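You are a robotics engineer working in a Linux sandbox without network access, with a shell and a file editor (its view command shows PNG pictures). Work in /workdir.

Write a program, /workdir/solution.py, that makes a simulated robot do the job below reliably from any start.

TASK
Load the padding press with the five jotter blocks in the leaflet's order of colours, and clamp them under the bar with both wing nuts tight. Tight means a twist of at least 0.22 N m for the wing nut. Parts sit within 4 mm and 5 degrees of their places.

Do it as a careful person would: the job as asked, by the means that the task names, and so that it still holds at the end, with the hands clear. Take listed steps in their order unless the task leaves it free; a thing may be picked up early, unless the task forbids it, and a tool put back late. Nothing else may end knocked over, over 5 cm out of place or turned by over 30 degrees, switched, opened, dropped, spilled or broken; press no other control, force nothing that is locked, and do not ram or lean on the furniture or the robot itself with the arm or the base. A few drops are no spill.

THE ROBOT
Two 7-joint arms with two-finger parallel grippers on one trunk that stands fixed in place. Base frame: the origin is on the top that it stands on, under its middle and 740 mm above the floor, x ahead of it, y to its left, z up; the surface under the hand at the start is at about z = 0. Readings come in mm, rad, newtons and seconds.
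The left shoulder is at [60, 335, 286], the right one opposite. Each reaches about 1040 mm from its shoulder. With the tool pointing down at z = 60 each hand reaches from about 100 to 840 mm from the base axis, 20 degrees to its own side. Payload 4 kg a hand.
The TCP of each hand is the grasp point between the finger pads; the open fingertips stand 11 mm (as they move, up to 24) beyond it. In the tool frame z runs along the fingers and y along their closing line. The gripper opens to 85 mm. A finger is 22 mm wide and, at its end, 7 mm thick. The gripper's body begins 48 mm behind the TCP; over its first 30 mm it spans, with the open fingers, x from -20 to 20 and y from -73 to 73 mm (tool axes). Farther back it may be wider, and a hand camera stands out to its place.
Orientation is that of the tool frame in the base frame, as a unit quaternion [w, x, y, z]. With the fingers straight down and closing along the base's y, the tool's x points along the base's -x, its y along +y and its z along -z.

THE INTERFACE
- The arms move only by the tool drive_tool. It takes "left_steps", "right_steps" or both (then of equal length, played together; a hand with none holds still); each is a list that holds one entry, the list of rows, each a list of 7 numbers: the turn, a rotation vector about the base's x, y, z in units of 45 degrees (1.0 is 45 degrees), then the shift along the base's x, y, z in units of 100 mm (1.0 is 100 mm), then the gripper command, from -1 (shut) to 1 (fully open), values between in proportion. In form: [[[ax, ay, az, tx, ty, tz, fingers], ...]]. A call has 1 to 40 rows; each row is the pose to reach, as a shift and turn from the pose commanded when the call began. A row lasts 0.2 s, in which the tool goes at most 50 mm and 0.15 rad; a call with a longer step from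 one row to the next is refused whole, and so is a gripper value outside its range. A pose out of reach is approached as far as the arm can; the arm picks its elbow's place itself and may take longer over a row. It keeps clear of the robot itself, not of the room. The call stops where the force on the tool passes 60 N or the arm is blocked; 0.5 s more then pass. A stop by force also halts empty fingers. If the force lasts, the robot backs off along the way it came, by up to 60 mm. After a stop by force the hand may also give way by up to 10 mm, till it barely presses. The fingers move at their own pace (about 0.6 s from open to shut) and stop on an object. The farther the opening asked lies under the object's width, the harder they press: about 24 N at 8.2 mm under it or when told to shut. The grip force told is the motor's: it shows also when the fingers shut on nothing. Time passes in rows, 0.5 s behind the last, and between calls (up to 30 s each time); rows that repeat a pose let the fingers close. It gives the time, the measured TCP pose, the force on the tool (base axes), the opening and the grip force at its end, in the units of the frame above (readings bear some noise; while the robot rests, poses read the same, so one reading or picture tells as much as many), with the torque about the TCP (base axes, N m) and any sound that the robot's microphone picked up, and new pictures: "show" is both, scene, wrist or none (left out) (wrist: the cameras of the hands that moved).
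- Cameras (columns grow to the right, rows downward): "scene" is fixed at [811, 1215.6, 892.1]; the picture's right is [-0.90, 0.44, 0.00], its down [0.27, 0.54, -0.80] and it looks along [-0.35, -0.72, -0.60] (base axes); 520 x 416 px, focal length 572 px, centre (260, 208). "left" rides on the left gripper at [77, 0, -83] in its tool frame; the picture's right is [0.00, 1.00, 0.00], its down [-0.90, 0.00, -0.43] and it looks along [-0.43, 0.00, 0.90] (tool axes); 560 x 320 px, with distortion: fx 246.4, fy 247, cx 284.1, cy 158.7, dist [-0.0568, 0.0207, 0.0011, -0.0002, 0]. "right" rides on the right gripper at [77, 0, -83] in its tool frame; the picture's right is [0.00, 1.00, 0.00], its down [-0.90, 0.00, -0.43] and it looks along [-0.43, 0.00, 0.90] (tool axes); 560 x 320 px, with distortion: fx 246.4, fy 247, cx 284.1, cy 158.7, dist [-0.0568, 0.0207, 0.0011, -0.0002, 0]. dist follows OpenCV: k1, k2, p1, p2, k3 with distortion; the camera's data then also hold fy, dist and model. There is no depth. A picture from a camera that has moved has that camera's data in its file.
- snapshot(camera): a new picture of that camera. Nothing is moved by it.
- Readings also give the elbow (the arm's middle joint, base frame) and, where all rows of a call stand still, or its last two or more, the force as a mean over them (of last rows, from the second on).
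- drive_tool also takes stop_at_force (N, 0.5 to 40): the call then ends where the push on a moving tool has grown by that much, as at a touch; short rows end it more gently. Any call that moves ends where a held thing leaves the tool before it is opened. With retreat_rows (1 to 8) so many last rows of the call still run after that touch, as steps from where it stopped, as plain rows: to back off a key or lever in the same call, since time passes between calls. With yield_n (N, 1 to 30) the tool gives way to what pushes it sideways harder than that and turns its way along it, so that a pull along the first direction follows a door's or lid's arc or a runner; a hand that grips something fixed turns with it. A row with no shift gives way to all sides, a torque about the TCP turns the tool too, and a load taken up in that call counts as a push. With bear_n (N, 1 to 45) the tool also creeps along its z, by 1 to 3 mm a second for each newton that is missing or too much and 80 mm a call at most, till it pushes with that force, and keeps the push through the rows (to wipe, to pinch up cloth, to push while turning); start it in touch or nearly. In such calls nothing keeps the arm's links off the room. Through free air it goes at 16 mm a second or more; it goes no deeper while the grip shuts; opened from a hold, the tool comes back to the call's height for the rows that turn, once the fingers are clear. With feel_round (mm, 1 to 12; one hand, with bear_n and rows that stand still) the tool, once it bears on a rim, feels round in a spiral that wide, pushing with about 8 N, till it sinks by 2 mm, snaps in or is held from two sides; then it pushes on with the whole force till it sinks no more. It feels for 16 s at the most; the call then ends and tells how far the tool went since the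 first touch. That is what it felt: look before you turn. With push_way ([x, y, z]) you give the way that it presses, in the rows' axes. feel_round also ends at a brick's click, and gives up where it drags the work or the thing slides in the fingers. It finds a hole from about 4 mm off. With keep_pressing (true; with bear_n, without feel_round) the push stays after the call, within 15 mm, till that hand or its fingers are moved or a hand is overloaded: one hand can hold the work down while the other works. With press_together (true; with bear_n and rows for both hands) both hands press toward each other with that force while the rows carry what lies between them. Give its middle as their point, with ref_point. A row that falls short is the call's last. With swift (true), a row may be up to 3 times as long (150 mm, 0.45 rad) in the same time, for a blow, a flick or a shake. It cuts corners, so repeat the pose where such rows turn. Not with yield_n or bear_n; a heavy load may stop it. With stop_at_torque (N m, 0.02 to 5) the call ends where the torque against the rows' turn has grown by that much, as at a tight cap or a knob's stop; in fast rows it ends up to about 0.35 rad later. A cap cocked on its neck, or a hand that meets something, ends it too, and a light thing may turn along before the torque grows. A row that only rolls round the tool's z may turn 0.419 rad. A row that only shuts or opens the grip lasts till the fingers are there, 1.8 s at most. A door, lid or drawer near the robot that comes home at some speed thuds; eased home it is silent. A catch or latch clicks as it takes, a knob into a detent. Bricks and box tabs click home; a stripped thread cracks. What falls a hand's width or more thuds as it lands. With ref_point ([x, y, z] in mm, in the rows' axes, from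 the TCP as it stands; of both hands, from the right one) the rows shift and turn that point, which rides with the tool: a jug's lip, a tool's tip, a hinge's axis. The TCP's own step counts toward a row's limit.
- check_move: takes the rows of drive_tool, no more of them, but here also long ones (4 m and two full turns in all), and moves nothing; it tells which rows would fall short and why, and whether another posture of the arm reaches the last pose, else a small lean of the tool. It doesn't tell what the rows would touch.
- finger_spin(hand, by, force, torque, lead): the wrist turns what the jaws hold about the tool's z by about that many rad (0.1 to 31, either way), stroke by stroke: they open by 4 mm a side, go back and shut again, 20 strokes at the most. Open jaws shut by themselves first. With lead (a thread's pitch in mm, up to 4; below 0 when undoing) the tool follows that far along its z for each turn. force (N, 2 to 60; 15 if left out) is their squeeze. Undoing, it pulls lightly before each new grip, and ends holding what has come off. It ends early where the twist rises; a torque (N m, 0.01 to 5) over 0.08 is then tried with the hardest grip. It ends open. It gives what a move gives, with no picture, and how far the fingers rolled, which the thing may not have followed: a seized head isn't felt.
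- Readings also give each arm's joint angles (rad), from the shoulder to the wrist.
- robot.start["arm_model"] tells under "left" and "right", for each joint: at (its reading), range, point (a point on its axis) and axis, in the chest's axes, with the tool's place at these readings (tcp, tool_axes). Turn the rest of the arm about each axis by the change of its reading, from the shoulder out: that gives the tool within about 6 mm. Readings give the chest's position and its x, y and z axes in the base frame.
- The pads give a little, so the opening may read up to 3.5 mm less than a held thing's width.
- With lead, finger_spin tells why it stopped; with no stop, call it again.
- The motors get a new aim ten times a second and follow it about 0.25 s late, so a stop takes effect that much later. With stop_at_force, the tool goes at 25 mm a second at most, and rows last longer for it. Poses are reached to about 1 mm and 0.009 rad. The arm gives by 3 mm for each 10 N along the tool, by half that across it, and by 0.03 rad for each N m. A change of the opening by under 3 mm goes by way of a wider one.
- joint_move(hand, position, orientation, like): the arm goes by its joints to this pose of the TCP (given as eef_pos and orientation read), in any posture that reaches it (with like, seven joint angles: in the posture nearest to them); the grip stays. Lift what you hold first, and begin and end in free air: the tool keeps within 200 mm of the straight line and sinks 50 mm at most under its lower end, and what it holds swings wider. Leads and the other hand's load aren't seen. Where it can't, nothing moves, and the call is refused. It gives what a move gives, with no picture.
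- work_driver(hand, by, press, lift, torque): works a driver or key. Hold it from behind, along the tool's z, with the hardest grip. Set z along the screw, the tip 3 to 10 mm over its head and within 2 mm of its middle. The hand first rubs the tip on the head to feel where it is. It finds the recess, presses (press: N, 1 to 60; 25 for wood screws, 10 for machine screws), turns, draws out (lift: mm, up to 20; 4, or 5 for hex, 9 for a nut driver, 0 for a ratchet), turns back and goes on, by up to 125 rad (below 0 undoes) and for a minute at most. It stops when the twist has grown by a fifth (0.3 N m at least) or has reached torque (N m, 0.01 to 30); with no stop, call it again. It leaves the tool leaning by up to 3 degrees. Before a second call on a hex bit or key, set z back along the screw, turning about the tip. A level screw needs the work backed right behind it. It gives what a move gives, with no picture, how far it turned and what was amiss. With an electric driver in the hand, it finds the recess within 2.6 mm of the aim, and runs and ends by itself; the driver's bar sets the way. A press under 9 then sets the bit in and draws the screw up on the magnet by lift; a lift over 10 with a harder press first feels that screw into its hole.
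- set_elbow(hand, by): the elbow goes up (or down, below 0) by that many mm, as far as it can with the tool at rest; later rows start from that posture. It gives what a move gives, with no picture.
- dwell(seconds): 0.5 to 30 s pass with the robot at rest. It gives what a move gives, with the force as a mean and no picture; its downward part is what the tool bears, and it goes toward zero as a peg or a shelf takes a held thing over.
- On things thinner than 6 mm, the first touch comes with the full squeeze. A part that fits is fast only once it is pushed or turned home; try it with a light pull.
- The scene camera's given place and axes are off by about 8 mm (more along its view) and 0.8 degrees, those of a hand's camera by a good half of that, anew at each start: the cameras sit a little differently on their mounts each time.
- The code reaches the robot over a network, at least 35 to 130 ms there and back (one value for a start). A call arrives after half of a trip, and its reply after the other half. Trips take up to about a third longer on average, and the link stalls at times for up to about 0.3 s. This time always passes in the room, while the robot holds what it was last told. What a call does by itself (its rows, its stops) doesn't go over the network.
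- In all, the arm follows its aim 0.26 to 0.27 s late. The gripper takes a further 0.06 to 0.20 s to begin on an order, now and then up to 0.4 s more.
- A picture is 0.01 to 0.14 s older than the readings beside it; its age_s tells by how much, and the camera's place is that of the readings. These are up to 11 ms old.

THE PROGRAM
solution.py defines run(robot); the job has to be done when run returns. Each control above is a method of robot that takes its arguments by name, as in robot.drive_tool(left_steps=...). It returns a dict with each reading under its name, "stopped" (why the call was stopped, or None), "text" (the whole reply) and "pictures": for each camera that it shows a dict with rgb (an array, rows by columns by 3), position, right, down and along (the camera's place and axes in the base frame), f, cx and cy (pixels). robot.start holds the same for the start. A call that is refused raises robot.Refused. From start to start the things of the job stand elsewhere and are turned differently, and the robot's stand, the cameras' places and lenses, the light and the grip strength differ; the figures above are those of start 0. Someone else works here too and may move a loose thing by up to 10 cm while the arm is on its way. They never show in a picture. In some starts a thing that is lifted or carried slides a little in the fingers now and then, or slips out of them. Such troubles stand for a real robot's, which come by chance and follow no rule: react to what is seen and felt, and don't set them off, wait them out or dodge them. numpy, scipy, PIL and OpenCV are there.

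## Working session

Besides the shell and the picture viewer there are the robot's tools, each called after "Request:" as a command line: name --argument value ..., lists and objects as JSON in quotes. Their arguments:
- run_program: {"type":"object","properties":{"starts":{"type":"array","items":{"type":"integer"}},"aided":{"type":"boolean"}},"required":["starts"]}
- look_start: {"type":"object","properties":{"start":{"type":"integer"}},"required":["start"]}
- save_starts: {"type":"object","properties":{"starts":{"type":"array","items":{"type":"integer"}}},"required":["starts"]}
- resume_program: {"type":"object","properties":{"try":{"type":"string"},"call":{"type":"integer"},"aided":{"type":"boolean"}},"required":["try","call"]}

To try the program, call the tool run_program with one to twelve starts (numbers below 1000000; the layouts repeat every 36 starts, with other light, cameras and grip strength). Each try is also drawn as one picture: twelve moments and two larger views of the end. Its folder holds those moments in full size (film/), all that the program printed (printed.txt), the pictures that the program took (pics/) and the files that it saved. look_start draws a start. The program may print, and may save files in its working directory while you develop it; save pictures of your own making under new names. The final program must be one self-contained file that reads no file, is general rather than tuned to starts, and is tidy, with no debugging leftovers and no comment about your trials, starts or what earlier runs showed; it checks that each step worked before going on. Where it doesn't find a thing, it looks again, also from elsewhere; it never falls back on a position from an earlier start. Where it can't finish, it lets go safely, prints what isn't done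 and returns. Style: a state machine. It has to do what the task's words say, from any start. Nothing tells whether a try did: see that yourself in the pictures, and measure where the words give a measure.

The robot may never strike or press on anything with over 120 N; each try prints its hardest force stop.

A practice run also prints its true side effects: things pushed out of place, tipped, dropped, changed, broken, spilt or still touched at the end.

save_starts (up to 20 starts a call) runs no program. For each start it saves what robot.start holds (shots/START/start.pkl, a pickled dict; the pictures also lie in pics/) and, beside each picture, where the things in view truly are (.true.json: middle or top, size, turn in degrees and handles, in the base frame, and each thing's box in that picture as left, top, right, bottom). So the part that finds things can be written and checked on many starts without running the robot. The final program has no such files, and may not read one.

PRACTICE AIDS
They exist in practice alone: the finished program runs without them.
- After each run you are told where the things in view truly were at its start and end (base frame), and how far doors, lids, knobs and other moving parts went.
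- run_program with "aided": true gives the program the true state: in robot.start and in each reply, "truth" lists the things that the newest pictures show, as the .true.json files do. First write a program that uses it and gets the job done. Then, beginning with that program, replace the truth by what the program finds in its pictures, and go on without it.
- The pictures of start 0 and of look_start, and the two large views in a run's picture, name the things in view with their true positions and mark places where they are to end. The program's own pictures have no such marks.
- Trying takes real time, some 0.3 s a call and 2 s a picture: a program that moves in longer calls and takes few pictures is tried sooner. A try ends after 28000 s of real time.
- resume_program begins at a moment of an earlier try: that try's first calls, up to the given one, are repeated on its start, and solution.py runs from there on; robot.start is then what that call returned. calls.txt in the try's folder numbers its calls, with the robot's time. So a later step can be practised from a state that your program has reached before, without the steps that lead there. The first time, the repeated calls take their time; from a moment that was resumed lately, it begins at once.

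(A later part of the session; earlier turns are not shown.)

```bash
cd /workdir && cat src/50_arm.py src/60_cell.py
```

```text
# ---------------------------------------------------------------- moving an arm

class Setback(Exception):
    """A step did not work; the state machine takes stock and tries again."""


# Tool poses that an arm can pass one after another, its postures there, and how awkward that is.
Reach = collections.namedtuple("Reach", "cost arm path postures")


class Arm:
    """One arm with its gripper and camera."""

    def __init__(self, cell, name):
        self.cell, self.name = cell, name
        start = cell.robot.start
        self.chain = Chain(start["arm_model"][name], np.array(start["chest position"], float))
        self.lens = start["pictures"][name]
        self.mount = inverse(self.tool) @ told_pose(self.lens)
        self.opening = 85.0
        self.press = None    # the press's pose as this arm's calibrated camera has it
        self.held = None     # the part in the fingers
        self.hold = None     # its pose in the tool frame

    def reading(self, key):
        return np.array(self.cell.readings[f"{self.name}_{key}"], float)

    @property
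    def other(self):
        return next(arm for arm in self.cell.arms if arm is not self)

    @property
    def tool(self):
        turn = Rotation.from_quat(np.roll(self.reading("orientation"), -1)).as_rotvec()
        return pose(self.reading("eef_pos"), turn)

    @property
    def joints(self):
        return self.reading("joint angles")

    @property
    def width(self):
        return float(self.reading("grip_width"))

    def hand(self):
        load = placed(self.hold, self.held.box.spheres()) if self.held else np.zeros((0, 4))
        return np.vstack([hand_spheres(self.width), load])

    def spheres(self):
        return np.vstack([pedestal(self.chain), arm_spheres(self.chain, self.joints, hand_spheres(self.width))[0]])

    def space(self, hand=None, without=None, other_aside=True):
        """This arm's room, as it is once the other arm has made way or as it is now."""
        other = self.other.chain
        column = np.vstack([pedestal(other), beads(other.shoulder, other.shoulder + 420 * UP, 62, 7)])
        parts = np.vstack([MAST, column if other_aside else self.other.spheres()])
        things = self.cell.things(without) + [(np.eye(4), LEVEL)]
        return Space(self.chain, self.hand() if hand is None else hand, parts, self.cell.room(), things)

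    def reach(self, path, space, least=0.5, wide_least=7.0):
        """The best way to work along tool poses that end in free air, or None."""
        hands = np.array([placed(T, space.hand) for T in path])
        if box_gaps(hands, space.things).min() < least or gaps(hands, space.robot_parts).min() < wide_least:
            return None
        Q, swing = self.chain.postures(path[0])
        good, room, slack, postures = True, np.inf, np.inf, []
        for T in path if len(Q) else ():
            Q, settled = self.chain.settle(Q, T, 3)
            wide, close = space.gaps(Q)
            good = good & settled & (wide >= wide_least) & (close >= least)
            room, slack = np.minimum(room, wide), np.minimum(slack, self.chain.slack(Q))
            postures.append(Q)
        if not len(Q) or not good.any():
            return None
        cost = (1.5 * swing ** 2 + 0.5 * (Q[:, 1] * self.chain.signs[1] < -0.7) + np.maximum(40 - room, 0) / 20
                + 4 * np.maximum(0.25 - slack, 0) + 0.12 * norm(Q - self.joints))
        best = np.where(good, cost, np.inf).argmin()
        return Reach(cost[best], self, path, np.array(postures)[:, best])

    def command(self, control, **arguments):
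        """Run a control that moves this arm; tells whether it ran to its end."""
        reply = self.cell.call(control, **arguments)
        if self.held and self.width < self.held.width - 7:
            part, self.held = self.held, None
            self.cell.lose(part, self.tool[:3, 3])
            raise Setback(f"the {part.name} slipped out of the fingers")
        return not reply["stopped"]

    def play(self, steps, **options):
        """Play steps, each a turn and a shift from the present pose."""
        rows = [[*(4 / np.pi * np.asarray(turn)), *(np.asarray(shift) / 100), self.opening / 42.5 - 1] for turn, shift in steps]
        return self.command("drive_tool", **{f"{self.name}_steps": [np.array(rows).tolist()]}, **options)

    def drive(self, *legs, **options):
        """Go along straight legs, each a pose and a speed."""
        steps, start, last = [], self.tool, self.tool
        for T, speed in legs:
            turn, shift = turn_between(last, T), T[:3, 3] - last[:3, 3]
            count = int(max(norm(shift) / (0.2 * speed), norm(turn) / 0.1)) + 1
            for share in np.arange(1, count + 1) / count:
                steps.append((turn_between(start, pose(turn=share * turn) @ last), last[:3, 3] + share * shift - start[:3, 3]))
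            last = T
        return self.play(steps, **options)

    def move(self, T, speed=100, within=3.0):
        """Go straight to a pose in free air."""
        for _ in range(3):
            if not self.drive((T, speed)):
                raise Setback(f"the {self.name} hand was stopped on its way")
            distance, angle = apart(self.tool, T)
            if distance < within and angle < within / 80:
                return
        if distance > 3 or angle > 0.04:
            raise Setback(f"the {self.name} hand falls short of its aim")

    def lower(self, *legs, force=3.0):
        """Go down along legs till something is touched; a stop with nothing borne is passed over."""
        idle = self.reading("ft_force")
        for _ in range(3):
            legs = [leg for leg in legs[:-1] if leg[0][2, 3] < self.tool[2, 3]] + [legs[-1]]
            if self.drive(*legs, stop_at_force=force) or norm(self.reading("ft_force") - idle) > 0.6 * force:
                return

    def roll(self, angle, sink=0.0, step=0.25, **options):
        """Turn clockwise, as seen from above, and sink along with it."""
        shares = np.linspace(0, 1, int(abs(angle) / step) + 2)[1:]
        return self.play([(-share * angle * UP, -share * sink * UP) for share in shares], **options)

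    def grip(self, opening):
        self.opening = float(np.clip(opening, 0, 85))
        self.play([(np.zeros(3), np.zeros(3))])

    def let_go(self, opening):
        self.held = None
        self.grip(opening)

    def travel(self, reach):
        """Go by a planned way to the free end of a reach, with the other arm out of the way."""
        goal, rng = reach.postures[-1], self.cell.rng
        way = self.space().route(self.joints, goal, rng)
        if way and self.claim(np.vstack([between([self.joints] + way, 0.2), reach.postures])):
            way = self.space(other_aside=False).route(self.joints, goal, rng)
        if not way:
            raise Setback(f"the {self.name} arm finds no way")
        self.cell.busy = self
        self.follow(way, reach.path[-1])

    def claim(self, postures):
        """Have the other arm keep clear of some postures; tells whether it had to move."""
        needed = arm_spheres(self.chain, postures, self.hand()).reshape(-1, 4)
        in_the_way = gaps(needed, arm_spheres(self.other.chain, self.other.joints, self.other.hand())[0, 2:]) < 35
        if in_the_way:
            self.other.make_way(needed)
        return in_the_way

    def make_way(self, needed):
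        """Fold the arm and turn it away from some spheres, and from the press."""
        roll = np.clip(self.joints[6], -2.8, 2.8)
        Q = np.array([self.chain.folded(turn, lean, roll) for turn in np.radians(range(-165, 166, 15)) for lean in (0.1, -0.2, -0.55)])
        space, spheres = self.space(other_aside=False), arm_spheres(self.chain, Q, self.hand())[:, 2:]
        above_press = beads(self.cell.press[:3, 3], self.cell.press[:3, 3] + 600 * UP, 130, 6)
        merit = (np.minimum(gaps(spheres, needed), 120) + 0.25 * np.minimum(gaps(spheres, above_press), 200)
                 - 8 * norm(Q - self.joints))
        clear = (space.clearance(Q) > 25) & (self.chain.slack(Q) > 0.08)
        for k in [k for k in np.argsort(-merit) if clear[k]][:6]:
            way = space.route(self.joints, Q[k], self.cell.rng)
            if way:
                return self.follow(way, self.chain.tool_at(Q[k]))
        raise Setback(f"the {self.name} arm cannot make way")

    def follow(self, way, T):
        """Pass some postures in joint moves short enough to stay near the planned way."""
        for start, end in zip([self.joints] + way, way):
            count = int(np.abs(end - start)[:6].max() / 1.0) + 1
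            for k, q in enumerate(np.linspace(start, end, count + 1)[1:], 1):
                target = T if end is way[-1] and k == count else self.chain.tool_at(q)
                quaternion = np.roll(Rotation.from_matrix(target[:3, :3]).as_quat(), 1)
                if not self.command("joint_move", hand=self.name, position=target[:3, 3].tolist(),
                                    orientation=quaternion.tolist(), like=q.tolist()):
                    raise Setback(f"the {self.name} arm was stopped on its way")

    def camera_at(self, T):
        """The camera as it would be with the tool at T."""
        camera = Camera(self.lens, T @ self.mount)
        camera.hide(np.vstack([placed(T, hand_spheres(self.width)), MAST, pedestal(self.chain), pedestal(self.other.chain)]))
        return camera

    def aimed_at(self, point, distance, yaw, lean):
        """The tool pose that shows a point at a distance, a little above the picture's middle."""
        T = pointing_down((0, 0, 0), yaw, lean)
        camera = T @ self.mount
        return shifted(T, point - distance * camera[:3, :3] @ unit(np.array([0, -0.13, 1])) - camera[:3, 3])

    def look(self):
        picture = self.cell.picture(self.name)
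        return self.cell.view_of(picture, self.tool @ self.mount, 0.02 if self.press is None else 0.008)


# ---------------------------------------------------------------- what is known of the bench

# How a hand meets a part: its lean about the closing line, its place along the part, its turn from square.
Grasp = collections.namedtuple("Grasp", "lean offset skew", defaults=(0, 0, 0))
LEANS = (0, 0.15, -0.15, 0.3, -0.3, 0.45, -0.45, 0.6, -0.6, 0.75, -0.75, 0.9)


class Part:
    """A loose part of the job."""

    def __init__(self, name, box):
        self.name, self.box, self.width = name, box, 2 * box.half[1]
        self.pose, self.error = None, np.inf    # where it rests and how far off that may be
        self.fitted = False                     # whether it has its place in the press
        self.failed = set()                     # grasps that did not work where it rests

    def seen_at(self, T, error):
        if self.pose is not None:
            T = turned_like(T, self.pose)
        if self.pose is None or apart(T, self.pose)[0] > 35:
            self.failed = set()
        self.pose, self.error = T, error

    def span(self, grasp):
        """The part's width between the pads."""
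        return self.width if abs(grasp.skew) < 1 else 2 * self.box.half[0]

    def tool_for(self, grasp):
        """The tool's pose in the part's frame, with the pads just off the ground."""
        tip, sin, cos = fingertip(self.span(grasp)), np.sin(grasp.lean), np.cos(grasp.lean)
        x = grasp.offset + (tip - 5) * sin - 6 * np.clip(grasp.lean / 0.5, -1, 1) * cos
        return flat(0, 0, 0, grasp.skew) @ pointing_down((x, 0, 2 + tip * cos + 11 * abs(sin)), 0, grasp.lean)


class Slab(Part):
    """A jotter block or the bar."""

    FITTING_GRASPS = (Grasp(), Grasp(0.26, -8), Grasp(-0.15, 5), Grasp(0.4, -14))

    def __init__(self, name, box, level, entry):
        super().__init__(name, box)
        self.seat = flat(0, 0 if box.holes else -0.7, STACK_FOOT + level * BLOCK.high[2])
        self.entry = entry    # the height at which it meets the guides or the studs

    def grasps(self):
        """All grasps, each with its cost."""
        return [(abs(lean) + 1.5 * abs(share), Grasp(lean, share * self.box.half[0]))
                for lean in LEANS for share in (0, -0.35, 0.35, -0.7, 0.7)]

    def sighted(self, view, solids):
        """Its pose on the bench, found anywhere in a close view, or None."""
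        T, score = find_slab(view, self.box, solids)
        return T if score > 0.4 else None

    def refined(self, view, T, solids):
        """Its pose from a view just above T, or None."""
        found, _, share, count = fit([view], [self.box], T, (5, 5, 0, 0, 0, 0.1), solids, (8, 5) + FINE)
        note('refined', rel(T, found), '%.2f' % share, count)  # dbg
        return found if share > 0.65 and count > 12 and shows_colour(view, found, self.box) > 0.6 else None

    def in_hand(self, arm):
        """Its pose in the tool frame, as it may have slid in the fingers."""
        view, T = arm.look(), arm.tool @ arm.hold
        if self.box.holes:
            rims = np.vstack([circle(radius, self.box.high[2], 24) + [(x, 0, 0), (0, 0, 0)] for x, radius in self.box.holes])
            poses = nudged(T, grid(np.arange(-15, 15.1, 0.5), [0], [0], [0]))
            T = poses[outline_match(view, rims, poses).argmax()]
        T, _, share, count = fit([view], [self.box], T, (6, 0, 3, 0, 0.1, 0), reaches=(14, 10, 7, 5) + FINE)
        note('in hand', rel(arm.tool @ arm.hold, T), '%.2f' % share, count)  # dbg
        return inverse(arm.tool) @ T if share > 0.5 else arm.hold


class Nut(Part):
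    """A wing nut."""

    FITTING_GRASPS = (Grasp(),)

    def __init__(self):
        super().__init__("wing nut", NUT)
        self.stud = None    # the x of its stud in the press's frame
        self.twist = 0.0    # the torque that it last stood up to

    def grasps(self):
        return [(abs(lean) + 0.8 * abs(skew), Grasp(lean, 0, skew)) for lean in LEANS for skew in (0, -0.35, 0.35, np.pi / 2)]

    def sighted(self, view, solids):
        near = [T for T, hub, wings in find_nuts(view, solids) if hub + wings > 0.8 and apart(T, self.pose)[0] < 25]
        return near[0] if near else None

    def refined(self, view, T, solids):
        found, hub, wings = fit_nut([view], T, (4, 4, 0), 0.3)
        note('refined', rel(T, found), '%.2f %.2f' % (hub, wings))  # dbg
        return found if hub > 0.45 and hub + wings > 0.75 else None

    def in_hand(self, arm):
        view, T = arm.look(), arm.tool @ arm.hold
        view.hidden[:] = 0
        found, hub, wings = fit_nut([view], T, (4, 0, 0), 0)
        note('in hand', rel(T, found), '%.2f %.2f' % (hub, wings))  # dbg
        return arm.hold


class Cell:
    """The robot and what it knows of the things around it."""

    def __init__(self, robot):
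        self.robot, self.readings = robot, robot.start
        self.rng = np.random.default_rng(0)
        self.arms = [Arm(self, name) for name in HANDS]
        self.busy = None    # the arm that travelled last
        self.press = self.leaflet = None
        self.slabs, self.nuts = [], [Nut(), Nut()]
        self.spots = grid(range(-620, 621, 40), range(-300, 401, 40), [10])
        self.promise = np.exp(-(norm(self.spots / (480, 260, np.inf))) ** 2)    # of finding a part at each spot
        self.decoys = []    # places where something only looked like a nut

    @property
    def parts(self):
        return self.slabs + self.nuts

    def call(self, control, **arguments):
        try:
            self.readings = getattr(self.robot, control)(**arguments)
        except self.robot.Refused as refusal:
            raise Setback(f"{control} was refused: {refusal}") from None
        return self.readings

    def picture(self, camera):
        return self.robot.snapshot(camera=camera)["pictures"][camera]

    def view_of(self, picture, T=None, error=0.025):
        view = View(picture, told_pose(picture) if T is None else T, error)
        view.hide(np.vstack([MAST] + [arm.spheres() for arm in self.arms]))
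        return view

    def scene(self):
        return self.view_of(self.picture("scene"))

    def room(self):
        """The solids that the arms give a wide berth."""
        if self.press is None:
            return []
        return [(self.press, wall) for wall in WALLS] + (self.easel() or [(self.press, LEAFLET_ZONE)])

    def easel(self):
        return [] if self.leaflet is None else [(self.leaflet @ SHEET_POSE, SHEET), (self.leaflet, LEAFLET_FOOT)]

    def things(self, without=None):
        """The solids that the hands may come close to."""
        press = [] if self.press is None else [(self.press, box) for box in PRESS]
        return press + [(part.pose, part.box) for part in self.parts if part.pose is not None and part is not without]

    def clutter(self, view, parts):
        """The press, the leaflet and some parts, grown by as much as a view may misplace them."""
        solids = [(self.press, box) for box in PRESS] + [(part.pose, part.box) for part in parts if part.pose is not None]
        return ([(T, box.grown(view.error * apart(T, view.pose)[0])) for T, box in solids]
                + [(T, box.grown(8 + view.error * apart(T, view.pose)[0])) for T, box in self.easel()])

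    def fitted(self):
        return [part for part in self.parts if part.fitted]

    def free_studs(self):
        return [stud for stud in (-STUD_X, STUD_X) if all(nut.stud != stud for nut in self.nuts if nut.fitted)]

    def on_bench(self, T):
        return BENCH.distance(apply(inverse(self.press), T[:3, 3] * (1, 1, 0))) < 20

    def lose(self, part, near):
        """Forget where a part is, and expect it around a point."""
        part.pose, part.error, part.fitted = None, np.inf, False
        self.expect(near, 130, 3.0)
        self.expect(near, 500, 0.1)

    def expect(self, near, spread, weight):
        self.promise += weight * np.exp(-0.5 * (norm((apply(self.press, self.spots) - near)[:, :2]) / spread) ** 2)

    def searches(self, camera):
        """Which spots a camera shows well enough to find a nut there."""
        spots = apply(self.press, self.spots)
        close = norm(spots - camera.eye) < 420
        close[close] = camera.sees(spots[close], self.things()[:3] + self.easel(), 14)
        return close

    def notice(self, view):
        """Take note of the loose parts in a view."""
        self.notice_slabs(view)
        self.promise[self.searches(view)] *= 0.15
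        self.notice_nuts(view)
        note('known', *['%s(%d %d %d|%d)' % (p.name[:2], *p.pose[:2, 3], np.degrees(yaw_of(p.pose)), min(p.error, 99)) for p in self.parts if p.pose is not None and not p.fitted])  # dbg

    def notice_slabs(self, view):
        solids = self.clutter(view, self.fitted())
        for slab in self.slabs:
            if slab.fitted or any(arm.held is slab for arm in self.arms):
                continue
            if slab.pose is not None and shows_colour(view.without(solids), slab.pose, slab.box, unseen=1) < 0.1:
                self.lose(slab, slab.pose[:3, 3])
            T, score = find_slab(view, slab.box, solids)
            slab.error *= 1.1
            if score > 0.5 and self.on_bench(T):
                error = view.error * apart(T, view.pose)[0] / score ** 2
                if error < slab.error:
                    slab.seen_at(T, error)

    def notice_nuts(self, view):
        loose = [nut for nut in self.nuts if not nut.fitted and all(arm.held is not nut for arm in self.arms)]
        for T, hub, wings in find_nuts(view, self.clutter(view, self.slabs + self.fitted())) if loose else ():
            distance = apart(T, view.pose)[0]
            if hub < 0.45 or not self.on_bench(T) or any(apart(T, decoy)[0] < 12 for decoy in self.decoys):
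                continue
            known = [nut for nut in loose if nut.pose is not None and apart(nut.pose, T)[0] < 25]
            nut = (known or [nut for nut in loose if nut.pose is None] or [None])[0]
            if hub + wings > 0.9 and distance < 440 and nut and view.error * distance < nut.error:
                nut.seen_at(T, view.error * distance)
            elif not known:
                self.expect(T[:3, 3], 25, 2.0 * hub)

    def look_around(self, aims, gain, arms=None):
        """A view from the most gainful of some aims, each a point, a distance, a yaw and a lean."""
        options, found = [], []
        for arm in arms or self.arms:
            for T in (arm.aimed_at(*aim) for aim in aims):
                if 225 < norm(T[:3, 3] - arm.chain.hand * T[:3, 2] - arm.chain.shoulder) < 720:
                    options.append((gain(arm.camera_at(T)) * (0.75 if self.busy is arm.other else 1), arm, T))
        options.sort(key=first, reverse=True)
        spaces = {arm: arm.space() for arm in self.arms}
        for worth, arm, T in options:
            if worth <= 0 or len(found) == 10:
                break
            reach = arm.reach([T], spaces[arm], 30, 20)
            if reach:
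                found.append((0.15 * reach.cost - worth / options[0][0] + self.rng.uniform(0, 0.02), reach))
        for _, reach in sorted(found, key=first)[:3]:
            try:
                reach.arm.travel(reach)
                return reach.arm.look()
            except Setback as setback:
                print(f"Another viewpoint is tried, as {setback}.")
        raise Setback("no viewpoint can be reached")

    def look_for_parts(self):
        """Look where a missing part is most likely to be."""
        yaws = np.radians(range(0, 360, 45))
        centres = grid(range(-540, 541, 120), (-220, -100, 20, 140, 260), [0])
        nearby = np.exp(-0.5 * (norm(centres[:, None] - self.spots) / 110) ** 2) @ self.promise
        chosen = apply(self.press, centres[np.argsort(-nearby * self.rng.uniform(0.5, 1, len(centres)))[:10]])
        aims = [(centre, distance, yaw, 0.25) for centre in chosen for yaw in yaws for distance in (270, 340)]
        view = self.look_around(aims, lambda camera: self.promise[self.searches(camera)].sum())
        self.notice(view)
```

```bash
cd /workdir && cat src/80_job.py
```

```text
# ---------------------------------------------------------------- the state machine

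SNUG, TIGHT = 0.2, 0.36    # N m: a nut bears on the bar; it is tight with room to spare
MOST_SETBACKS = 30


class Job:
    """Each state does one step, checks it and returns the next state."""

    def __init__(self, robot):
        self.cell = Cell(robot)
        self.part = None        # the part in hand or next to fetch
        self.choices = None     # the arms and grasps that can fit it
        self.plan = None        # how it is to be picked
        self.surveyed = False
        self.setbacks = 0

    def run(self, state):
        while state:
            checkpoint(self, state)  # dbg
            try:
                state = state()
            except Setback as setback:
                print(f"Setback: {setback}.")
                note('SETBACK', setback)  # dbg
                self.setbacks += 1
                state = self.back_off if self.setbacks < MOST_SETBACKS else self.give_up

    def take_stock(self):
        """Choose the next step from what is known."""
        cell = self.cell
        if cell.press is None:
            return self.locate_press
        if not cell.slabs:
            return self.read_leaflet
        if any(arm.press is None for arm in cell.arms):
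            return self.calibrate
        if any(arm.held for arm in cell.arms):
            return self.put_down
        if not self.surveyed:
            return self.survey
        started = [nut for nut in cell.nuts if nut.fitted]
        if any(nut.pose[2, 3] > BAR_TOP + 1.5 and nut.twist < SNUG for nut in started):
            return self.turn_nut
        waiting = [part for part in cell.parts if not part.fitted]
        if not waiting:
            return self.turn_nut if any(nut.twist < TIGHT for nut in started) else self.finish
        if isinstance(waiting[0], Nut):
            waiting.sort(key=lambda nut: nut.pose is None)
        self.part = waiting[0]
        return self.search if self.part.pose is None else self.plan_fetch

    def back_off(self):
        """Lift the hand that was at work, if it is low."""
        arm = self.cell.busy
        if arm:
            if not arm.held and arm.opening < 1:
                arm.grip(min(arm.width + 12 if arm.width > 25 else NUT_GAPE, 85))
            if arm.tool[2, 3] < 190:
                path = way_up(arm.tool)
                arm.drive((path[1], 40), (path[-1], 80))
        return self.take_stock

    # ---- getting to know the bench

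    def locate_press(self):
        cell = self.cell
        views = [cell.view_of(picture) for picture in cell.robot.start["pictures"].values()]
        for arm in cell.arms:
            arm.drive((shifted(arm.tool, max(380 - arm.tool[2, 3], 0) * UP), 150))
        senses = [-np.sign(arm.joints[6]) for arm in cell.arms]
        for _ in range(3):
            cell.press = find_press(views)
            if cell.press is not None:
                return self.take_stock
            for arm, sense in zip(cell.arms, senses):
                q = np.r_[arm.joints[:6], np.clip(arm.joints[6] + 1.6 * sense, -2.9, 2.9)]
                arm.follow([q], arm.chain.tool_at(q))
                views.append(arm.look())
            views.append(cell.scene())
        raise Setback("the press is not to be seen")

    def read_leaflet(self):
        cell, steps, visited = self.cell, {}, []
        guess, _ = find_leaflet(cell.scene(), cell.press)

        def gain(camera):
            icons = apply(guess, on_sheet(np.array(STEP_ICONS)))
            around = apply(guess, on_sheet(grid(range(-240, 241, 80), (20, 150, 290))))
            wanted = np.array([1 if step in steps else 3 for step in range(len(icons))])
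            facing = np.minimum(unit(camera.eye - icons) @ (guess @ SHEET_POSE)[:3, 2], 0.8)
            worth = (camera.sees(icons, border=15) * wanted * facing).sum() * (1 + camera.sees(around).mean())
            return worth * np.prod([1 - 0.7 * np.exp(-norm(camera.eye - eye) / 100) for eye in visited])

        for _ in range(6):
            aims = [(apply(guess, on_sheet([(x, 170)]))[0], distance, yaw_of(guess) + np.radians(yaw), lean)
                    for x in (-90, 0, 90) for distance in (370, 470) for yaw in range(0, 181, 30) for lean in (0, -0.25, -0.5)]
            view = cell.look_around(aims, gain)
            visited.append(view.eye)
            leaflet, score = find_leaflet(view, cell.press)
            found = read_steps(view, leaflet) if score > 1.0 else {}
            note('leaflet', rel(cell.press, leaflet), '%.2f' % score, found)  # dbg
            if found:
                guess = cell.leaflet = leaflet
                steps.update(found)
            if len(set(steps.values())) == len(STEP_ICONS):
                order = [steps[step] for step in sorted(steps)]
                print("The leaflet's order:", ", ".join(order))
                cell.slabs = [Slab(f"{colour} block", Box(BLOCK.low, BLOCK.high, colour), level, GUIDE_TOP)
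                              for level, colour in enumerate(order)] + [Slab("bar", BAR, len(order), STUD_TOP)]
                return self.take_stock
        raise Setback("the leaflet cannot be read")

    def calibrate(self):
        """Find how an arm's camera sits on its mount, and the press exactly, from views all round it."""
        cell = self.cell
        arm = min((arm for arm in cell.arms if arm.press is None), key=lambda arm: arm is not cell.busy)
        middle, corners = apply(cell.press, (0, 10, 50)), apply(cell.press, np.vstack([box.corners() for box in PRESS]))
        quarters = np.arange(4) * np.pi / 2 + cell.rng.uniform(-0.2, 0.2)
        views, sense = [], np.sign(arm.joints[6] * arm.chain.signs[6])
        for quarter in yaw_of(arm.tool) + np.pi + sense * quarters:
            aims = [(middle, distance, quarter + turn, lean) for turn in (0, -0.35, 0.35, -0.7, 0.7)
                    for distance in (240, 290, 340) for lean in (0, 0.25, -0.2)]

            def gain(camera):
                alike = max([(camera.pose[:3, 0] @ view.pose[:3, 0]) for view in views] + [0])
                return camera.sees(corners).mean() * (1 - 0.5 * alike) - norm(camera.eye - middle) / 1000

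            views.append(cell.look_around(aims, gain, [arm]))
        press, change, share, count = fit(views, PRESS, cell.press, (20, 20, 0, 0, 0, 0.15), mount_spread=(4, 4, 7, 0.01, 0.01, 0.01))
        note('calib', arm.name, rel(np.eye(4), press), rel(np.eye(4), change), '%.2f' % share, count)  # dbg
        if share < 0.65 or count < 400:
            again = find_press(views)
            cell.press = cell.press if again is None else again
            raise Setback(f"the {arm.name} camera's views of the press do not agree")
        cell.press = arm.press = press
        arm.mount = arm.mount @ change
        for view in views:
            view.error = 0.008
            cell.notice(view)
        return self.take_stock

    def survey(self):
        """Find all parts before anything is moved."""
        cell = self.cell
        cell.notice_slabs(cell.scene())
        for _ in range(10):
            if all(part.pose is not None for part in cell.parts):
                break
            cell.look_for_parts()
        self.surveyed = True
        return self.take_stock

    def search(self):
        cell, kind = self.cell, [self.part] if isinstance(self.part, Slab) else self.cell.nuts
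        cell.notice_slabs(cell.scene())
        for _ in range(8):
            if any(part.pose is not None and not part.fitted for part in kind):
                return self.take_stock
            cell.look_for_parts()
        cell.decoys.clear()
        self.setbacks += 5
        raise Setback(f"the {self.part.name} is not to be found")

    # ---- fetching a part

    def plan_fetch(self):
        """Plan a grasp that can fit the part, or else one that can move it to a better spot."""
        cell, part = self.cell, self.part
        self.choices = fitters(cell, part)
        if not self.choices:
            self.setbacks += 10
            raise Setback(f"no arm can bring the {part.name} to its place")
        self.plan = plan_pick(part, part.pose, self.choices, 8)
        detour = cheapest(self.choices)[0] + DETOUR
        if not self.plan or self.plan.cost > detour:
            others = [(detour + cost, arm, grasp) for cost, grasp in part.grasps() for arm in cell.arms]
            self.plan = cheapest([self.plan, plan_pick(part, part.pose, others, 8)])
        if self.plan:
            note('plan', part.name, self.plan.key[0].name, *self.plan.key[1], self.plan.key[2], '%.1f' % self.plan.cost, self.plan.opening)  # dbg
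            return self.approach
        aims = [(part.pose[:3, 3], distance, yaw, lean) for distance in (220, 300) for lean in (0, 0.3) for yaw in np.radians(range(0, 360, 30))]
        part.error, part.failed = np.inf, set()
        outline = apply(part.pose, part.box.grown(20).corners())
        cell.notice(cell.look_around(aims, lambda camera: camera.sees(outline, cell.things(part)).mean() * cell.rng.uniform(0.8, 1)))
        raise Setback(f"no grasp reaches the {part.name}")

    def approach(self):
        """Hover over the part and see where it really is."""
        cell, part, plan = self.cell, self.part, self.plan
        arm, expected = plan.reach.arm, part.pose
        arm.grip(plan.opening)
        part.failed.add(arm)
        arm.travel(plan.reach)
        part.failed.remove(arm)
        view = arm.look()
        T = part.sighted(view, cell.clutter(view, cell.fitted()))
        if T is None:
            part.failed.add(plan.key)
            cell.decoys.append(expected)
            cell.lose(part, expected[:3, 3])
            cell.notice(view)
            raise Setback(f"the {part.name} is not where it was seen")
        part.seen_at(T, 0.0)
        cell.notice(view)
        part.seen_at(turned_like(T, expected), 2.0)
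        distance, angle = apart(part.pose, expected)
        note('hover', rel(expected, part.pose))  # dbg
        space = arm.space(hand_spheres(plan.opening), part)
        if distance > 12 or angle > 0.2 or not arm.reach(way_up(part.pose @ plan.tool), space, 0, 5):
            return self.plan_fetch
        return self.pick

    def pick(self):
        cell, part, plan = self.cell, self.part, self.plan
        arm = plan.reach.arm
        part.failed.add(plan.key)
        arm.move(way_up(part.pose @ plan.tool)[1], 120)
        view = arm.look()
        T = part.refined(view, part.pose, cell.things(part))
        if T is None:
            raise Setback(f"the {part.name} does not lie as it did a moment ago")
        path = way_up(T @ plan.tool)
        arm.move(shifted(path[0], 22 * UP), 100, 1.5)
        arm.lower((shifted(path[0], 4 * UP), 25), (path[0], 10), force=5)
        if apart(arm.tool, path[0])[0] > 3:
            raise Setback(f"the fingers do not get down beside the {part.name}")
        hold = inverse(arm.tool) @ T
        arm.grip(0)
        if abs(arm.width - part.span(plan.key[1])) > 3.5:
            arm.grip(plan.opening)
            raise Setback(f"the fingers did not close on the {part.name}")
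        hold[1, 3] = 0
        arm.held, arm.hold, part.pose, part.error, part.failed = part, hold, None, np.inf, set()
        if not arm.drive((path[1], 60), (path[-1], 120)):
            raise Setback(f"the {part.name} does not come up freely")
        if all(choice[1:] != plan.key[:2] for choice in self.choices):
            return self.put_down
        return self.seat_slab if isinstance(part, Slab) else self.start_nut

    def put_down(self):
        """Lay the held part on a free spot, to be picked up afresh."""
        cell = self.cell
        arm = next(arm for arm in cell.arms if arm.held)
        part = arm.held
        arm.hold = part.in_hand(arm)
        reach, spot = plan_put_down(arm, self.choices)
        note('put down at', rel(np.eye(4), spot))  # dbg
        arm.travel(reach)
        arm.hold = part.in_hand(arm)
        path = way_up(spot @ inverse(arm.hold))
        arm.move(path[1], 100)
        arm.lower((shifted(path[0], 5 * UP), 25), (shifted(path[0], -6 * UP), 6))
        if arm.tool[2, 3] > path[0][2, 3] + 8:
            raise Setback(f"something is in the way of the {part.name}")
        arm.let_go(arm.width + GAPES[0])
        part.seen_at(spot, 5.0)
        arm.drive((path[1], 60), (path[-1], 120))
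        return self.take_stock

    # ---- loading the press

    def seat_slab(self):
        slab, arm = self.part, self.plan.reach.arm
        plan = plan_seat(arm, slab, arm.hold)
        if not plan:
            return self.put_down
        _, reach, seat = plan
        arm.travel(reach)

        def at(height, aside=(0, 0)):
            return seat @ pose((*aside, height - seat[2, 3])) @ inverse(arm.hold)

        arm.hold = slab.in_hand(arm)
        space = arm.space(hand_spheres(slab.width + 9), slab)
        if not arm.reach([at(seat[2, 3]), at(slab.entry), at(HOVER)], space, 0, 5):
            return self.put_down
        for aside in ((0, 0), (0, 0), (0.8, 0), (-0.8, 0), (0, 0.8), (0, -0.8), (1.6, 0), (-1.6, 0)):
            arm.move(at(slab.entry + 7, aside), 80)
            arm.hold = slab.in_hand(arm)
            arm.move(at(slab.entry + 3, aside), 30, 0.4)
            arm.lower((at(slab.entry - 4, aside), 4), (at(seat[2, 3] + 4, aside), 50), (at(seat[2, 3] - 3, aside), 4))
            note('lowered', rel(arm.press, arm.tool @ arm.hold))  # dbg
            if (arm.tool @ arm.hold)[2, 3] < seat[2, 3] + 2.5:
                arm.let_go(slab.width + 9)
                slab.pose = seat
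                arm.drive((shifted(arm.tool, 20 * UP), 50), (at(HOVER + 20), 100))
                return self.check_slab
        arm.move(at(HOVER), 80)
        raise Setback(f"the {slab.name} does not go into the press")

    def check_slab(self):
        cell, slab, arm = self.cell, self.part, self.plan.reach.arm
        view = arm.look()
        T, _, share, count = fit([view], [slab.box], slab.pose, (3, 3, 1, 0.02, 0.02, 0.05), cell.things(slab), (5,) + FINE)
        distance, angle = apart(T, slab.pose)
        note('RESULT', slab.name, rel(arm.press, T), '%.2f' % share, count, '%.2f' % shows_colour(view, T, slab.box))  # dbg
        if share < 0.5 or distance > 3.5 or angle > 0.07 or shows_colour(view, T, slab.box) < 0.5:
            cell.lose(slab, slab.pose[:3, 3])
            raise Setback(f"the {slab.name} does not sit right")
        slab.fitted = True
        return self.take_stock

    # ---- clamping

    def start_nut(self):
        """Set the held nut on a stud and turn it till its thread holds."""
        cell, nut, arm = self.cell, self.part, self.plan.reach.arm
        turns = [(plan_turn(arm, nut, stud, THREAD_TOP, np.radians(range(0, 360, 30)), 4.7), stud) for stud in cell.free_studs()]
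        turn, stud = min((option for option in turns if option[0]), key=lambda option: option[0].cost, default=(None, None))
        if not turn:
            return self.put_down
        arm.travel(turn.reach)
        start = turn.reach.path[0] @ inverse(nut.tool_for(Grasp()))
        arm.hold = turned_like(nut.in_hand(arm), inverse(nut.tool_for(Grasp())))

        def at(height, aside):
            return start @ pose((aside, 0, height - start[2, 3])) @ inverse(arm.hold)

        for aside in (0, 1.2, -1.2):
            arm.move(at(STUD_TOP + 3, aside), 50, 0.4)
            arm.lower((at(THREAD_TOP - 4, aside), 3))
            touch = (arm.tool @ arm.hold)[2, 3]
            if touch > THREAD_TOP + 1.5:
                arm.play([(np.zeros(3), np.zeros(3))] * 2, bear_n=6, feel_round=3)
            felt = (arm.tool @ arm.hold)[2, 3]  # dbg
            arm.roll(turn.angle, step=0.16, bear_n=5)
            low = arm.tool
            arm.drive((shifted(low, 6 * UP), 3), stop_at_force=8)
            note('engage', '%.1f %.1f %.1f %.1f' % (touch, felt, (low @ arm.hold)[2, 3], (arm.tool @ arm.hold)[2, 3]), arm.reading('ft_force'))  # dbg
            if arm.tool[2, 3] < low[2, 3] + 2.5 and (low @ arm.hold)[2, 3] < STUD_TOP:
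                height = min((arm.tool @ arm.hold)[2, 3], THREAD_TOP)
                nut.pose = flat(*apply(arm.press, (stud, 0, height)), yaw_of(arm.tool) + np.pi)
                nut.stud, nut.fitted, nut.twist = stud, True, 0.0
                arm.let_go(NUT_GAPE)
                arm.drive((shifted(arm.tool, 45 * UP), 80))
                return self.take_stock
            arm.drive((shifted(arm.tool, 8 * UP), 30))
            arm.roll(-turn.angle)
        arm.drive((shifted(arm.tool, 40 * UP), 80))
        raise Setback("the nut does not catch the thread")

    def turn_nut(self):
        """Turn the slacker nut; the bar stays level, as neither is tightened before both are down."""
        cell = self.cell
        started = [nut for nut in cell.nuts if nut.fitted]
        nut = min(started, key=lambda nut: (max(nut.twist, SNUG / 2), -nut.pose[2, 3]))
        others = [other for other in started if other is not nut]
        floor = BAR_TOP - 6 if others else BAR_TOP + 1
        limit = TIGHT if others and others[0].twist >= SNUG else SNUG

        def plan(arms):
            yaws = yaw_of(nut.pose) + np.array([0, np.pi])
            turns = [plan_turn(arm, nut, nut.stud, nut.pose[2, 3], yaws, np.pi) for arm in arms]
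            return cheapest(turn and turn._replace(cost=turn.cost + 1.5 * (turn.reach.arm is not cell.busy)) for turn in turns)

        for arms in (cell.arms, None):
            turn = plan(arms or [arm])
            if not turn:
                raise Setback("no arm can turn the nut")
            arm, expected = turn.reach.arm, nut.pose
            arm.grip(NUT_GAPE)
            arm.travel(turn.reach)
            T, hub, wings = fit_nut([arm.look()], expected, (3, 3, 0))
            note('on stud', rel(expected, T), '%.2f %.2f' % (hub, wings))  # dbg
            if hub < 0.4:
                cell.lose(nut, expected[:3, 3])
                raise Setback("the nut is gone from its stud")
            nut.pose = turned_like(flat(*expected[:3, 3], yaw_of(T)), expected)
            if apart(nut.pose, expected)[1] < 0.2:
                break
        yaw = yaw_of(turned_like(nut.pose, turn.reach.path[0] @ ENDS[1]))
        while self.stroke(arm, nut, yaw, turn.angle, limit) and nut.pose[2, 3] > floor:
            arm.roll(-turn.angle)
        arm.drive((shifted(arm.tool, 45 * UP), 80))
        if others and nut.pose[2, 3] <= floor:
            self.setbacks += 10
            raise Setback("the nut turns on without getting tight")
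        return self.take_stock

    @staticmethod
    def stroke(arm, nut, yaw, angle, limit):
        """Grip a nut, turn it and let go; tells whether it ran freely for half a turn."""
        height = nut.pose[2, 3]
        arm.move(over_stud(arm, nut.stud, height, yaw), 60, 0.7)
        idle = arm.reading("moment")[2]
        arm.grip(0)
        if abs(arm.width - nut.width) > 3.5:
            raise Setback("the fingers did not close on the nut's hub")
        done, start = 0.0, yaw_of(arm.tool)
        for _ in range(6):
            twist = max(arm.reading("moment")[2] - idle, 0)
            if twist >= limit or done > angle - 0.1:
                break
            step = 0.08 if height < BAR_TOP + 1.3 or nut.twist > SNUG / 2 else 0.25
            arm.roll(angle - done, (angle - done) / (2 * np.pi) * PITCH, step, stop_at_torque=max(limit + 0.04 - twist, 0.1))
            done = (start - yaw_of(arm.tool) + 1) % (2 * np.pi) - 1
        nut.twist = max(arm.reading("moment")[2] - idle, 0)
        nut.pose = flat(*nut.pose[:2, 3], height - done / (2 * np.pi) * PITCH, yaw - done)
        note('STROKE', nut.stud, 'h %.2f done %.2f twist %.2f' % (nut.pose[2, 3], done, nut.twist))  # dbg
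        arm.grip(NUT_GAPE)
        return nut.twist < SNUG * 0.6 and done > np.pi - 0.15

    # ---- ending

    def clear_hands(self):
        for arm in self.cell.arms:
            try:
                if arm.tool[2, 3] < 260:
                    arm.drive((shifted(arm.tool, (260 - arm.tool[2, 3]) * UP), 100))
            except Setback as setback:
                print(f"The {arm.name} hand is not lifted: {setback}.")

    def finish(self):
        self.clear_hands()
        twists = " and ".join(f"{nut.twist:.2f}" for nut in self.cell.nuts)
        print(f"Done: the blocks are clamped under the bar, and the nuts stood {twists} N m.")

    def give_up(self):
        cell = self.cell
        for arm in cell.arms:
            for step in (self.put_down, lambda: arm.lower((shifted(arm.tool, -arm.tool[2, 3] * UP), 100)), lambda: arm.let_go(85)):
                try:
                    if arm.held:
                        step()
                except Setback as setback:
                    print(f"Setback: {setback}.")
        self.clear_hands()
        undone = [f"the {part.name} is not in its place" for part in cell.parts if not part.fitted]
        undone += ["a wing nut is not tight" for nut in cell.nuts if nut.fitted and nut.twist < TIGHT]
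        print("Not done:", "; ".join(undone if cell.slabs else ["nothing is loaded"]) + ".")


def run(robot):
    job = Job(robot)
    job.run(job.take_stock)
```

```bash
cd /workdir && cat src/70_plan.py exp/debug.py
```

```text
# ---------------------------------------------------------------- planning grasps

ENDS = (np.eye(4), flat(0, 0, 0, np.pi))
GAPES = (14, 7)         # how much wider than a part the fingers open
DETOUR = 1.5            # what it costs to lay a part down and pick it up afresh
HOVER = 150.0           # the height of a part's underside as it comes over the press
NUT_GRIP, NUT_GAPE = 25.7, 52.0    # the TCP's height over a nut's underside; an opening that clears its wings

# A way to pick a part up: the reach, the tool's pose in the part's frame, the opening, and arm, grasp and end.
Pick = collections.namedtuple("Pick", "cost reach tool opening key")
# A turn of the hand about a stud: the reach down to its start, and how far it can go.
Turn = collections.namedtuple("Turn", "cost reach angle")


def cheapest(options):
    return min((option for option in options if option), key=first, default=None)


def way_up(T):
    """The way off the bench from a grasp: straight up, then back along the fingers."""
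    low = shifted(T, 35 * UP)
    return [T, low, shifted(low, -38 * T[:3, 2]), shifted(low, -75 * T[:3, 2])]


def plan_seat(arm, slab, hold):
    """The reach that seats a slab held in a certain way, and its pose then; or None."""
    space = arm.space(hand_spheres(slab.width + 9), slab)
    heights = np.linspace(0, HOVER - slab.seat[2, 3], 5)
    options = []
    for end in ENDS:
        seat = arm.press @ slab.seat @ end
        reach = arm.reach([shifted(seat @ inverse(hold), height * UP) for height in heights], space)
        options.append(reach and (reach.cost, reach, seat))
    return cheapest(options)


def over_stud(arm, stud, height, yaw):
    """The tool pose that grips a nut whose underside is at a height on a stud."""
    return pointing_down(apply(arm.press, (stud, 0, height + NUT_GRIP)), yaw)


def plan_turn(arm, nut, stud, height, yaws, angle):
    """The best of some starts for a clockwise turn about a stud, or None."""
    space, options = arm.space(hand_spheres(NUT_GAPE), nut), []
    for yaw in yaws:
        path = [over_stud(arm, stud, height + rise, yaw) for rise in (0, 22, 45)]
        Q, swing = arm.chain.postures(path[0])
        alive, turned, room, track = np.ones(len(Q), bool), np.zeros(len(Q)), np.full(len(Q), 60.0), []
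        for done in np.linspace(0, angle, int(angle / 0.3) + 2) if len(Q) else ():
            Q, settled = arm.chain.settle(Q, over_stud(arm, stud, height, yaw - done), 3)
            wide, close = space.gaps(Q)
            alive &= settled & (wide > 10) & (close > 0.5) & (arm.chain.slack(Q) > 0.2)
            if not alive.any():
                break
            turned[alive], room[alive] = done, np.minimum(room, wide)[alive]
            track.append(np.where(alive[:, None], Q, track[-1]) if track else Q)
        for k in np.flatnonzero(turned > 0.5):
            postures = np.array(track)[:, k]
            top = arm.chain.settle(postures[0], path[-1])[0]
            cost = (4 * (angle - turned[k]) + (60 - room[k]) / 25 + 0.12 * norm(top[0] - arm.joints)
                    + 0.5 * abs(postures[len(postures) // 2, 2]) + 0.3 * swing[k] + 0.2 * abs(postures[:, 6].mean()))
            if space.clearance(top)[0] > 7:
                options.append(Turn(cost, Reach(cost, arm, path, np.vstack([postures[::-1], top])), turned[k]))
    return cheapest(options)


def fitters(cell, part):
    """The arms and grasps with which a part can be fitted to the press, and what each costs."""
    found = []
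    for arm in cell.arms:
        for rank, grasp in enumerate(part.FITTING_GRASPS):
            if isinstance(part, Slab):
                plan = plan_seat(arm, part, inverse(part.tool_for(grasp)))
            else:
                plan = cheapest(plan_turn(arm, part, stud, THREAD_TOP, np.radians(range(0, 360, 60)), np.pi)
                                for stud in cell.free_studs())
            if plan:
                found.append((plan[0] + 0.5 * rank, arm, grasp))
    return found


def plan_pick(part, T, choices, enough):
    """The best pick of a part at T among the first few choices that work; each is a cost, an arm and a grasp."""
    spaces, options = {}, {}
    for (extra, arm, grasp), gape, end in itertools.product(sorted(choices, key=first), GAPES, (0, 1)):
        key, opening = (arm, grasp, end), part.span(grasp) + gape
        if key in options or key in part.failed or arm in part.failed:
            continue
        if (arm, opening) not in spaces:
            spaces[arm, opening] = arm.space(hand_spheres(opening), part)
        space, tool = spaces[arm, opening], ENDS[end] @ part.tool_for(grasp)
        path = way_up(T @ tool)
        reach = arm.reach(path, space)
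        if reach and box_gaps(placed(path[-1] @ inverse(tool), part.box.spheres()), space.things) > 0:
            cost = extra + reach.cost + (GAPES[0] - gape) / 4 + 0.5 * (arm.cell.busy is arm.other)
            options[key] = Pick(cost, reach, tool, opening, key)
            if len(options) >= enough:
                break
    return cheapest(options.values())


def plan_put_down(arm, choices):
    """A reach that lays the held part on a free spot from which one of the choices can fit it, and that spot."""
    cell, part = arm.cell, arm.held
    lays = [flat(*spot, yaw) for spot in apply(cell.press, grid(range(-500, 501, 50), range(-200, 300, 45), [0]))
            for yaw in np.radians(range(0, 360, 45))]
    spots, shapes = np.array(lays)[:, :3, 3], np.array([placed(T, part.box.spheres()[::3]) for T in lays])
    bases = np.vstack([MAST] + [pedestal(each.chain) for each in cell.arms])
    room = np.minimum(box_gaps(shapes, cell.things()) - 40, np.minimum(box_gaps(shapes, cell.room()), gaps(shapes, bases)) - 60)
    off_range = {each: np.maximum(np.abs(norm((spots - each.chain.shoulder)[:, :2]) - 470) - 150, 0) for each in cell.arms}
    rank = (norm(spots - arm.tool[:3, 3]) + 0.5 * norm(spots - cell.press[:3, 3]) - 2 * np.minimum(room, 50)
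            + 3 * off_range[arm] + 5 * np.min([off_range[each] + 30 * (each is not arm) for _, each, _ in choices], 0))
    space, options = arm.space(hand_spheres(arm.width + GAPES[0])), []
    for k in [k for k in np.argsort(rank + cell.rng.uniform(0, 60, len(rank))) if room[k] > 0][:400]:
        reach = arm.reach(way_up(lays[k] @ inverse(arm.hold)), space, -6, 15)
        onward = reach and plan_pick(part, lays[k], choices, 1)
        if onward:
            options.append((reach.cost + 1.5 * onward.cost + rank[k] / 300, reach, lays[k]))
        if len(options) == 10:
            break
    if not options:
        raise Setback(f"there is no free spot for the {part.name}")
    return cheapest(options)[1:]


import time, pickle, io, os, traceback
np.set_printoptions(suppress=True, precision=2, linewidth=170)
LOG = None; COUNT = [0]; SHOTS = []; RESUME = None
def note(*a):
    global LOG
    LOG = LOG or open('log.txt', 'w'); print(*a, file=LOG, flush=True)
def rel(A, B):
    D = inverse(A) @ B; return '[%.1f %.1f %.1f | %.1f %.1f %.1f]' % (*D[:3, 3], *np.degrees(turn_between(np.eye(4), D)))
class _P(pickle.Pickler):
    def persistent_id(s, o):
        if isinstance(o, type) and globals().get(o.__name__) is o and o.__module__ == Job.__module__: return o.__name__
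        if o is s.robot: return 'robot'
class _U(pickle.Unpickler):
    def persistent_load(s, k): return s.robot if k == 'robot' else globals()[k]
def checkpoint(job, state):
    note('== %s  call %d  t %.0f' % (state.__name__, COUNT[0], job.cell.readings['time']), job.part.name if job.part else '')
    if state.__name__ in ('take_stock', 'plan_fetch'): return
    r = job.cell.readings; job.cell.readings = {k: v for k, v in r.items() if k != 'pictures'}
    with open('state_%d.pkl' % COUNT[0], 'wb') as f:
        p = _P(f); p.robot = job.cell.robot; p.dump((job, state.__name__))
    job.cell.readings = r
def load_state(f, robot=None):
    u = _U(open(f, 'rb')); u.robot = robot; return u.load()
_call, _picture, _view_of = Cell.call, Cell.picture, Cell.view_of
def call(self, name, **kw):
    COUNT[0] += 1; r = _call(self, name, **kw)
    h = kw.get('hand') or ('left' if 'left_steps' in kw else 'right')
    extra = ' '.join(l for l in r.get('text', '').split('\n') if not l.startswith(('left_', 'right_', 'time', 'chest', 'stopped')) and 'joints allow' not in l)
    note('  #%d %.1f' % (COUNT[0], r['time']), name[:5], h[0], np.array(r[h + '_eef_pos']), 'F', np.array(r[h + '_ft_force']), 'M', np.array(r[h + '_moment']), 'w', r[h + '_grip_width'],
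         ('off %.2f' % np.abs(np.array(r[h + '_joint angles']) - kw['like']).max()) if 'like' in kw else '', (r['stopped'] or '').split('; the commanded')[0][:200], extra.strip()[:300])
    return r
def picture(self, camera):
    COUNT[0] += 1; return _picture(self, camera)
def view_of(self, picture, T=None, error=0.025):
    v = _view_of(self, picture, T, error); note('  #%d picture %d' % (COUNT[0], len(SHOTS)))
    SHOTS.append(dict(picture={k: (cv2.imencode('.png', x)[1] if k == 'rgb' else x) for k, x in picture.items()}, pose=v.pose, error=error, call=COUNT[0], spheres=np.vstack([MAST] + [a.spheres() for a in self.arms]),
                      tools=[a.tool for a in self.arms], holds=[a.hold if a.held else None for a in self.arms]))
    return v
Cell.call, Cell.picture, Cell.view_of = call, picture, view_of
def run(robot):
    t0 = time.process_time()
    try:
        if RESUME:
            job, state = load_state(RESUME, robot); job.cell.readings = robot.start; COUNT[0] = int(RESUME.split('_')[-1][:-4])
        else:
            job, state = Job(robot), 'take_stock'
        job.run(getattr(job, state))
    except Exception:
        print(traceback.format_exc()[-900:])
    finally:
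        pickle.dump(SHOTS, open('shots.pkl', 'wb')); print('cpu %.0f calls %d' % (time.process_time() - t0, COUNT[0]))
```

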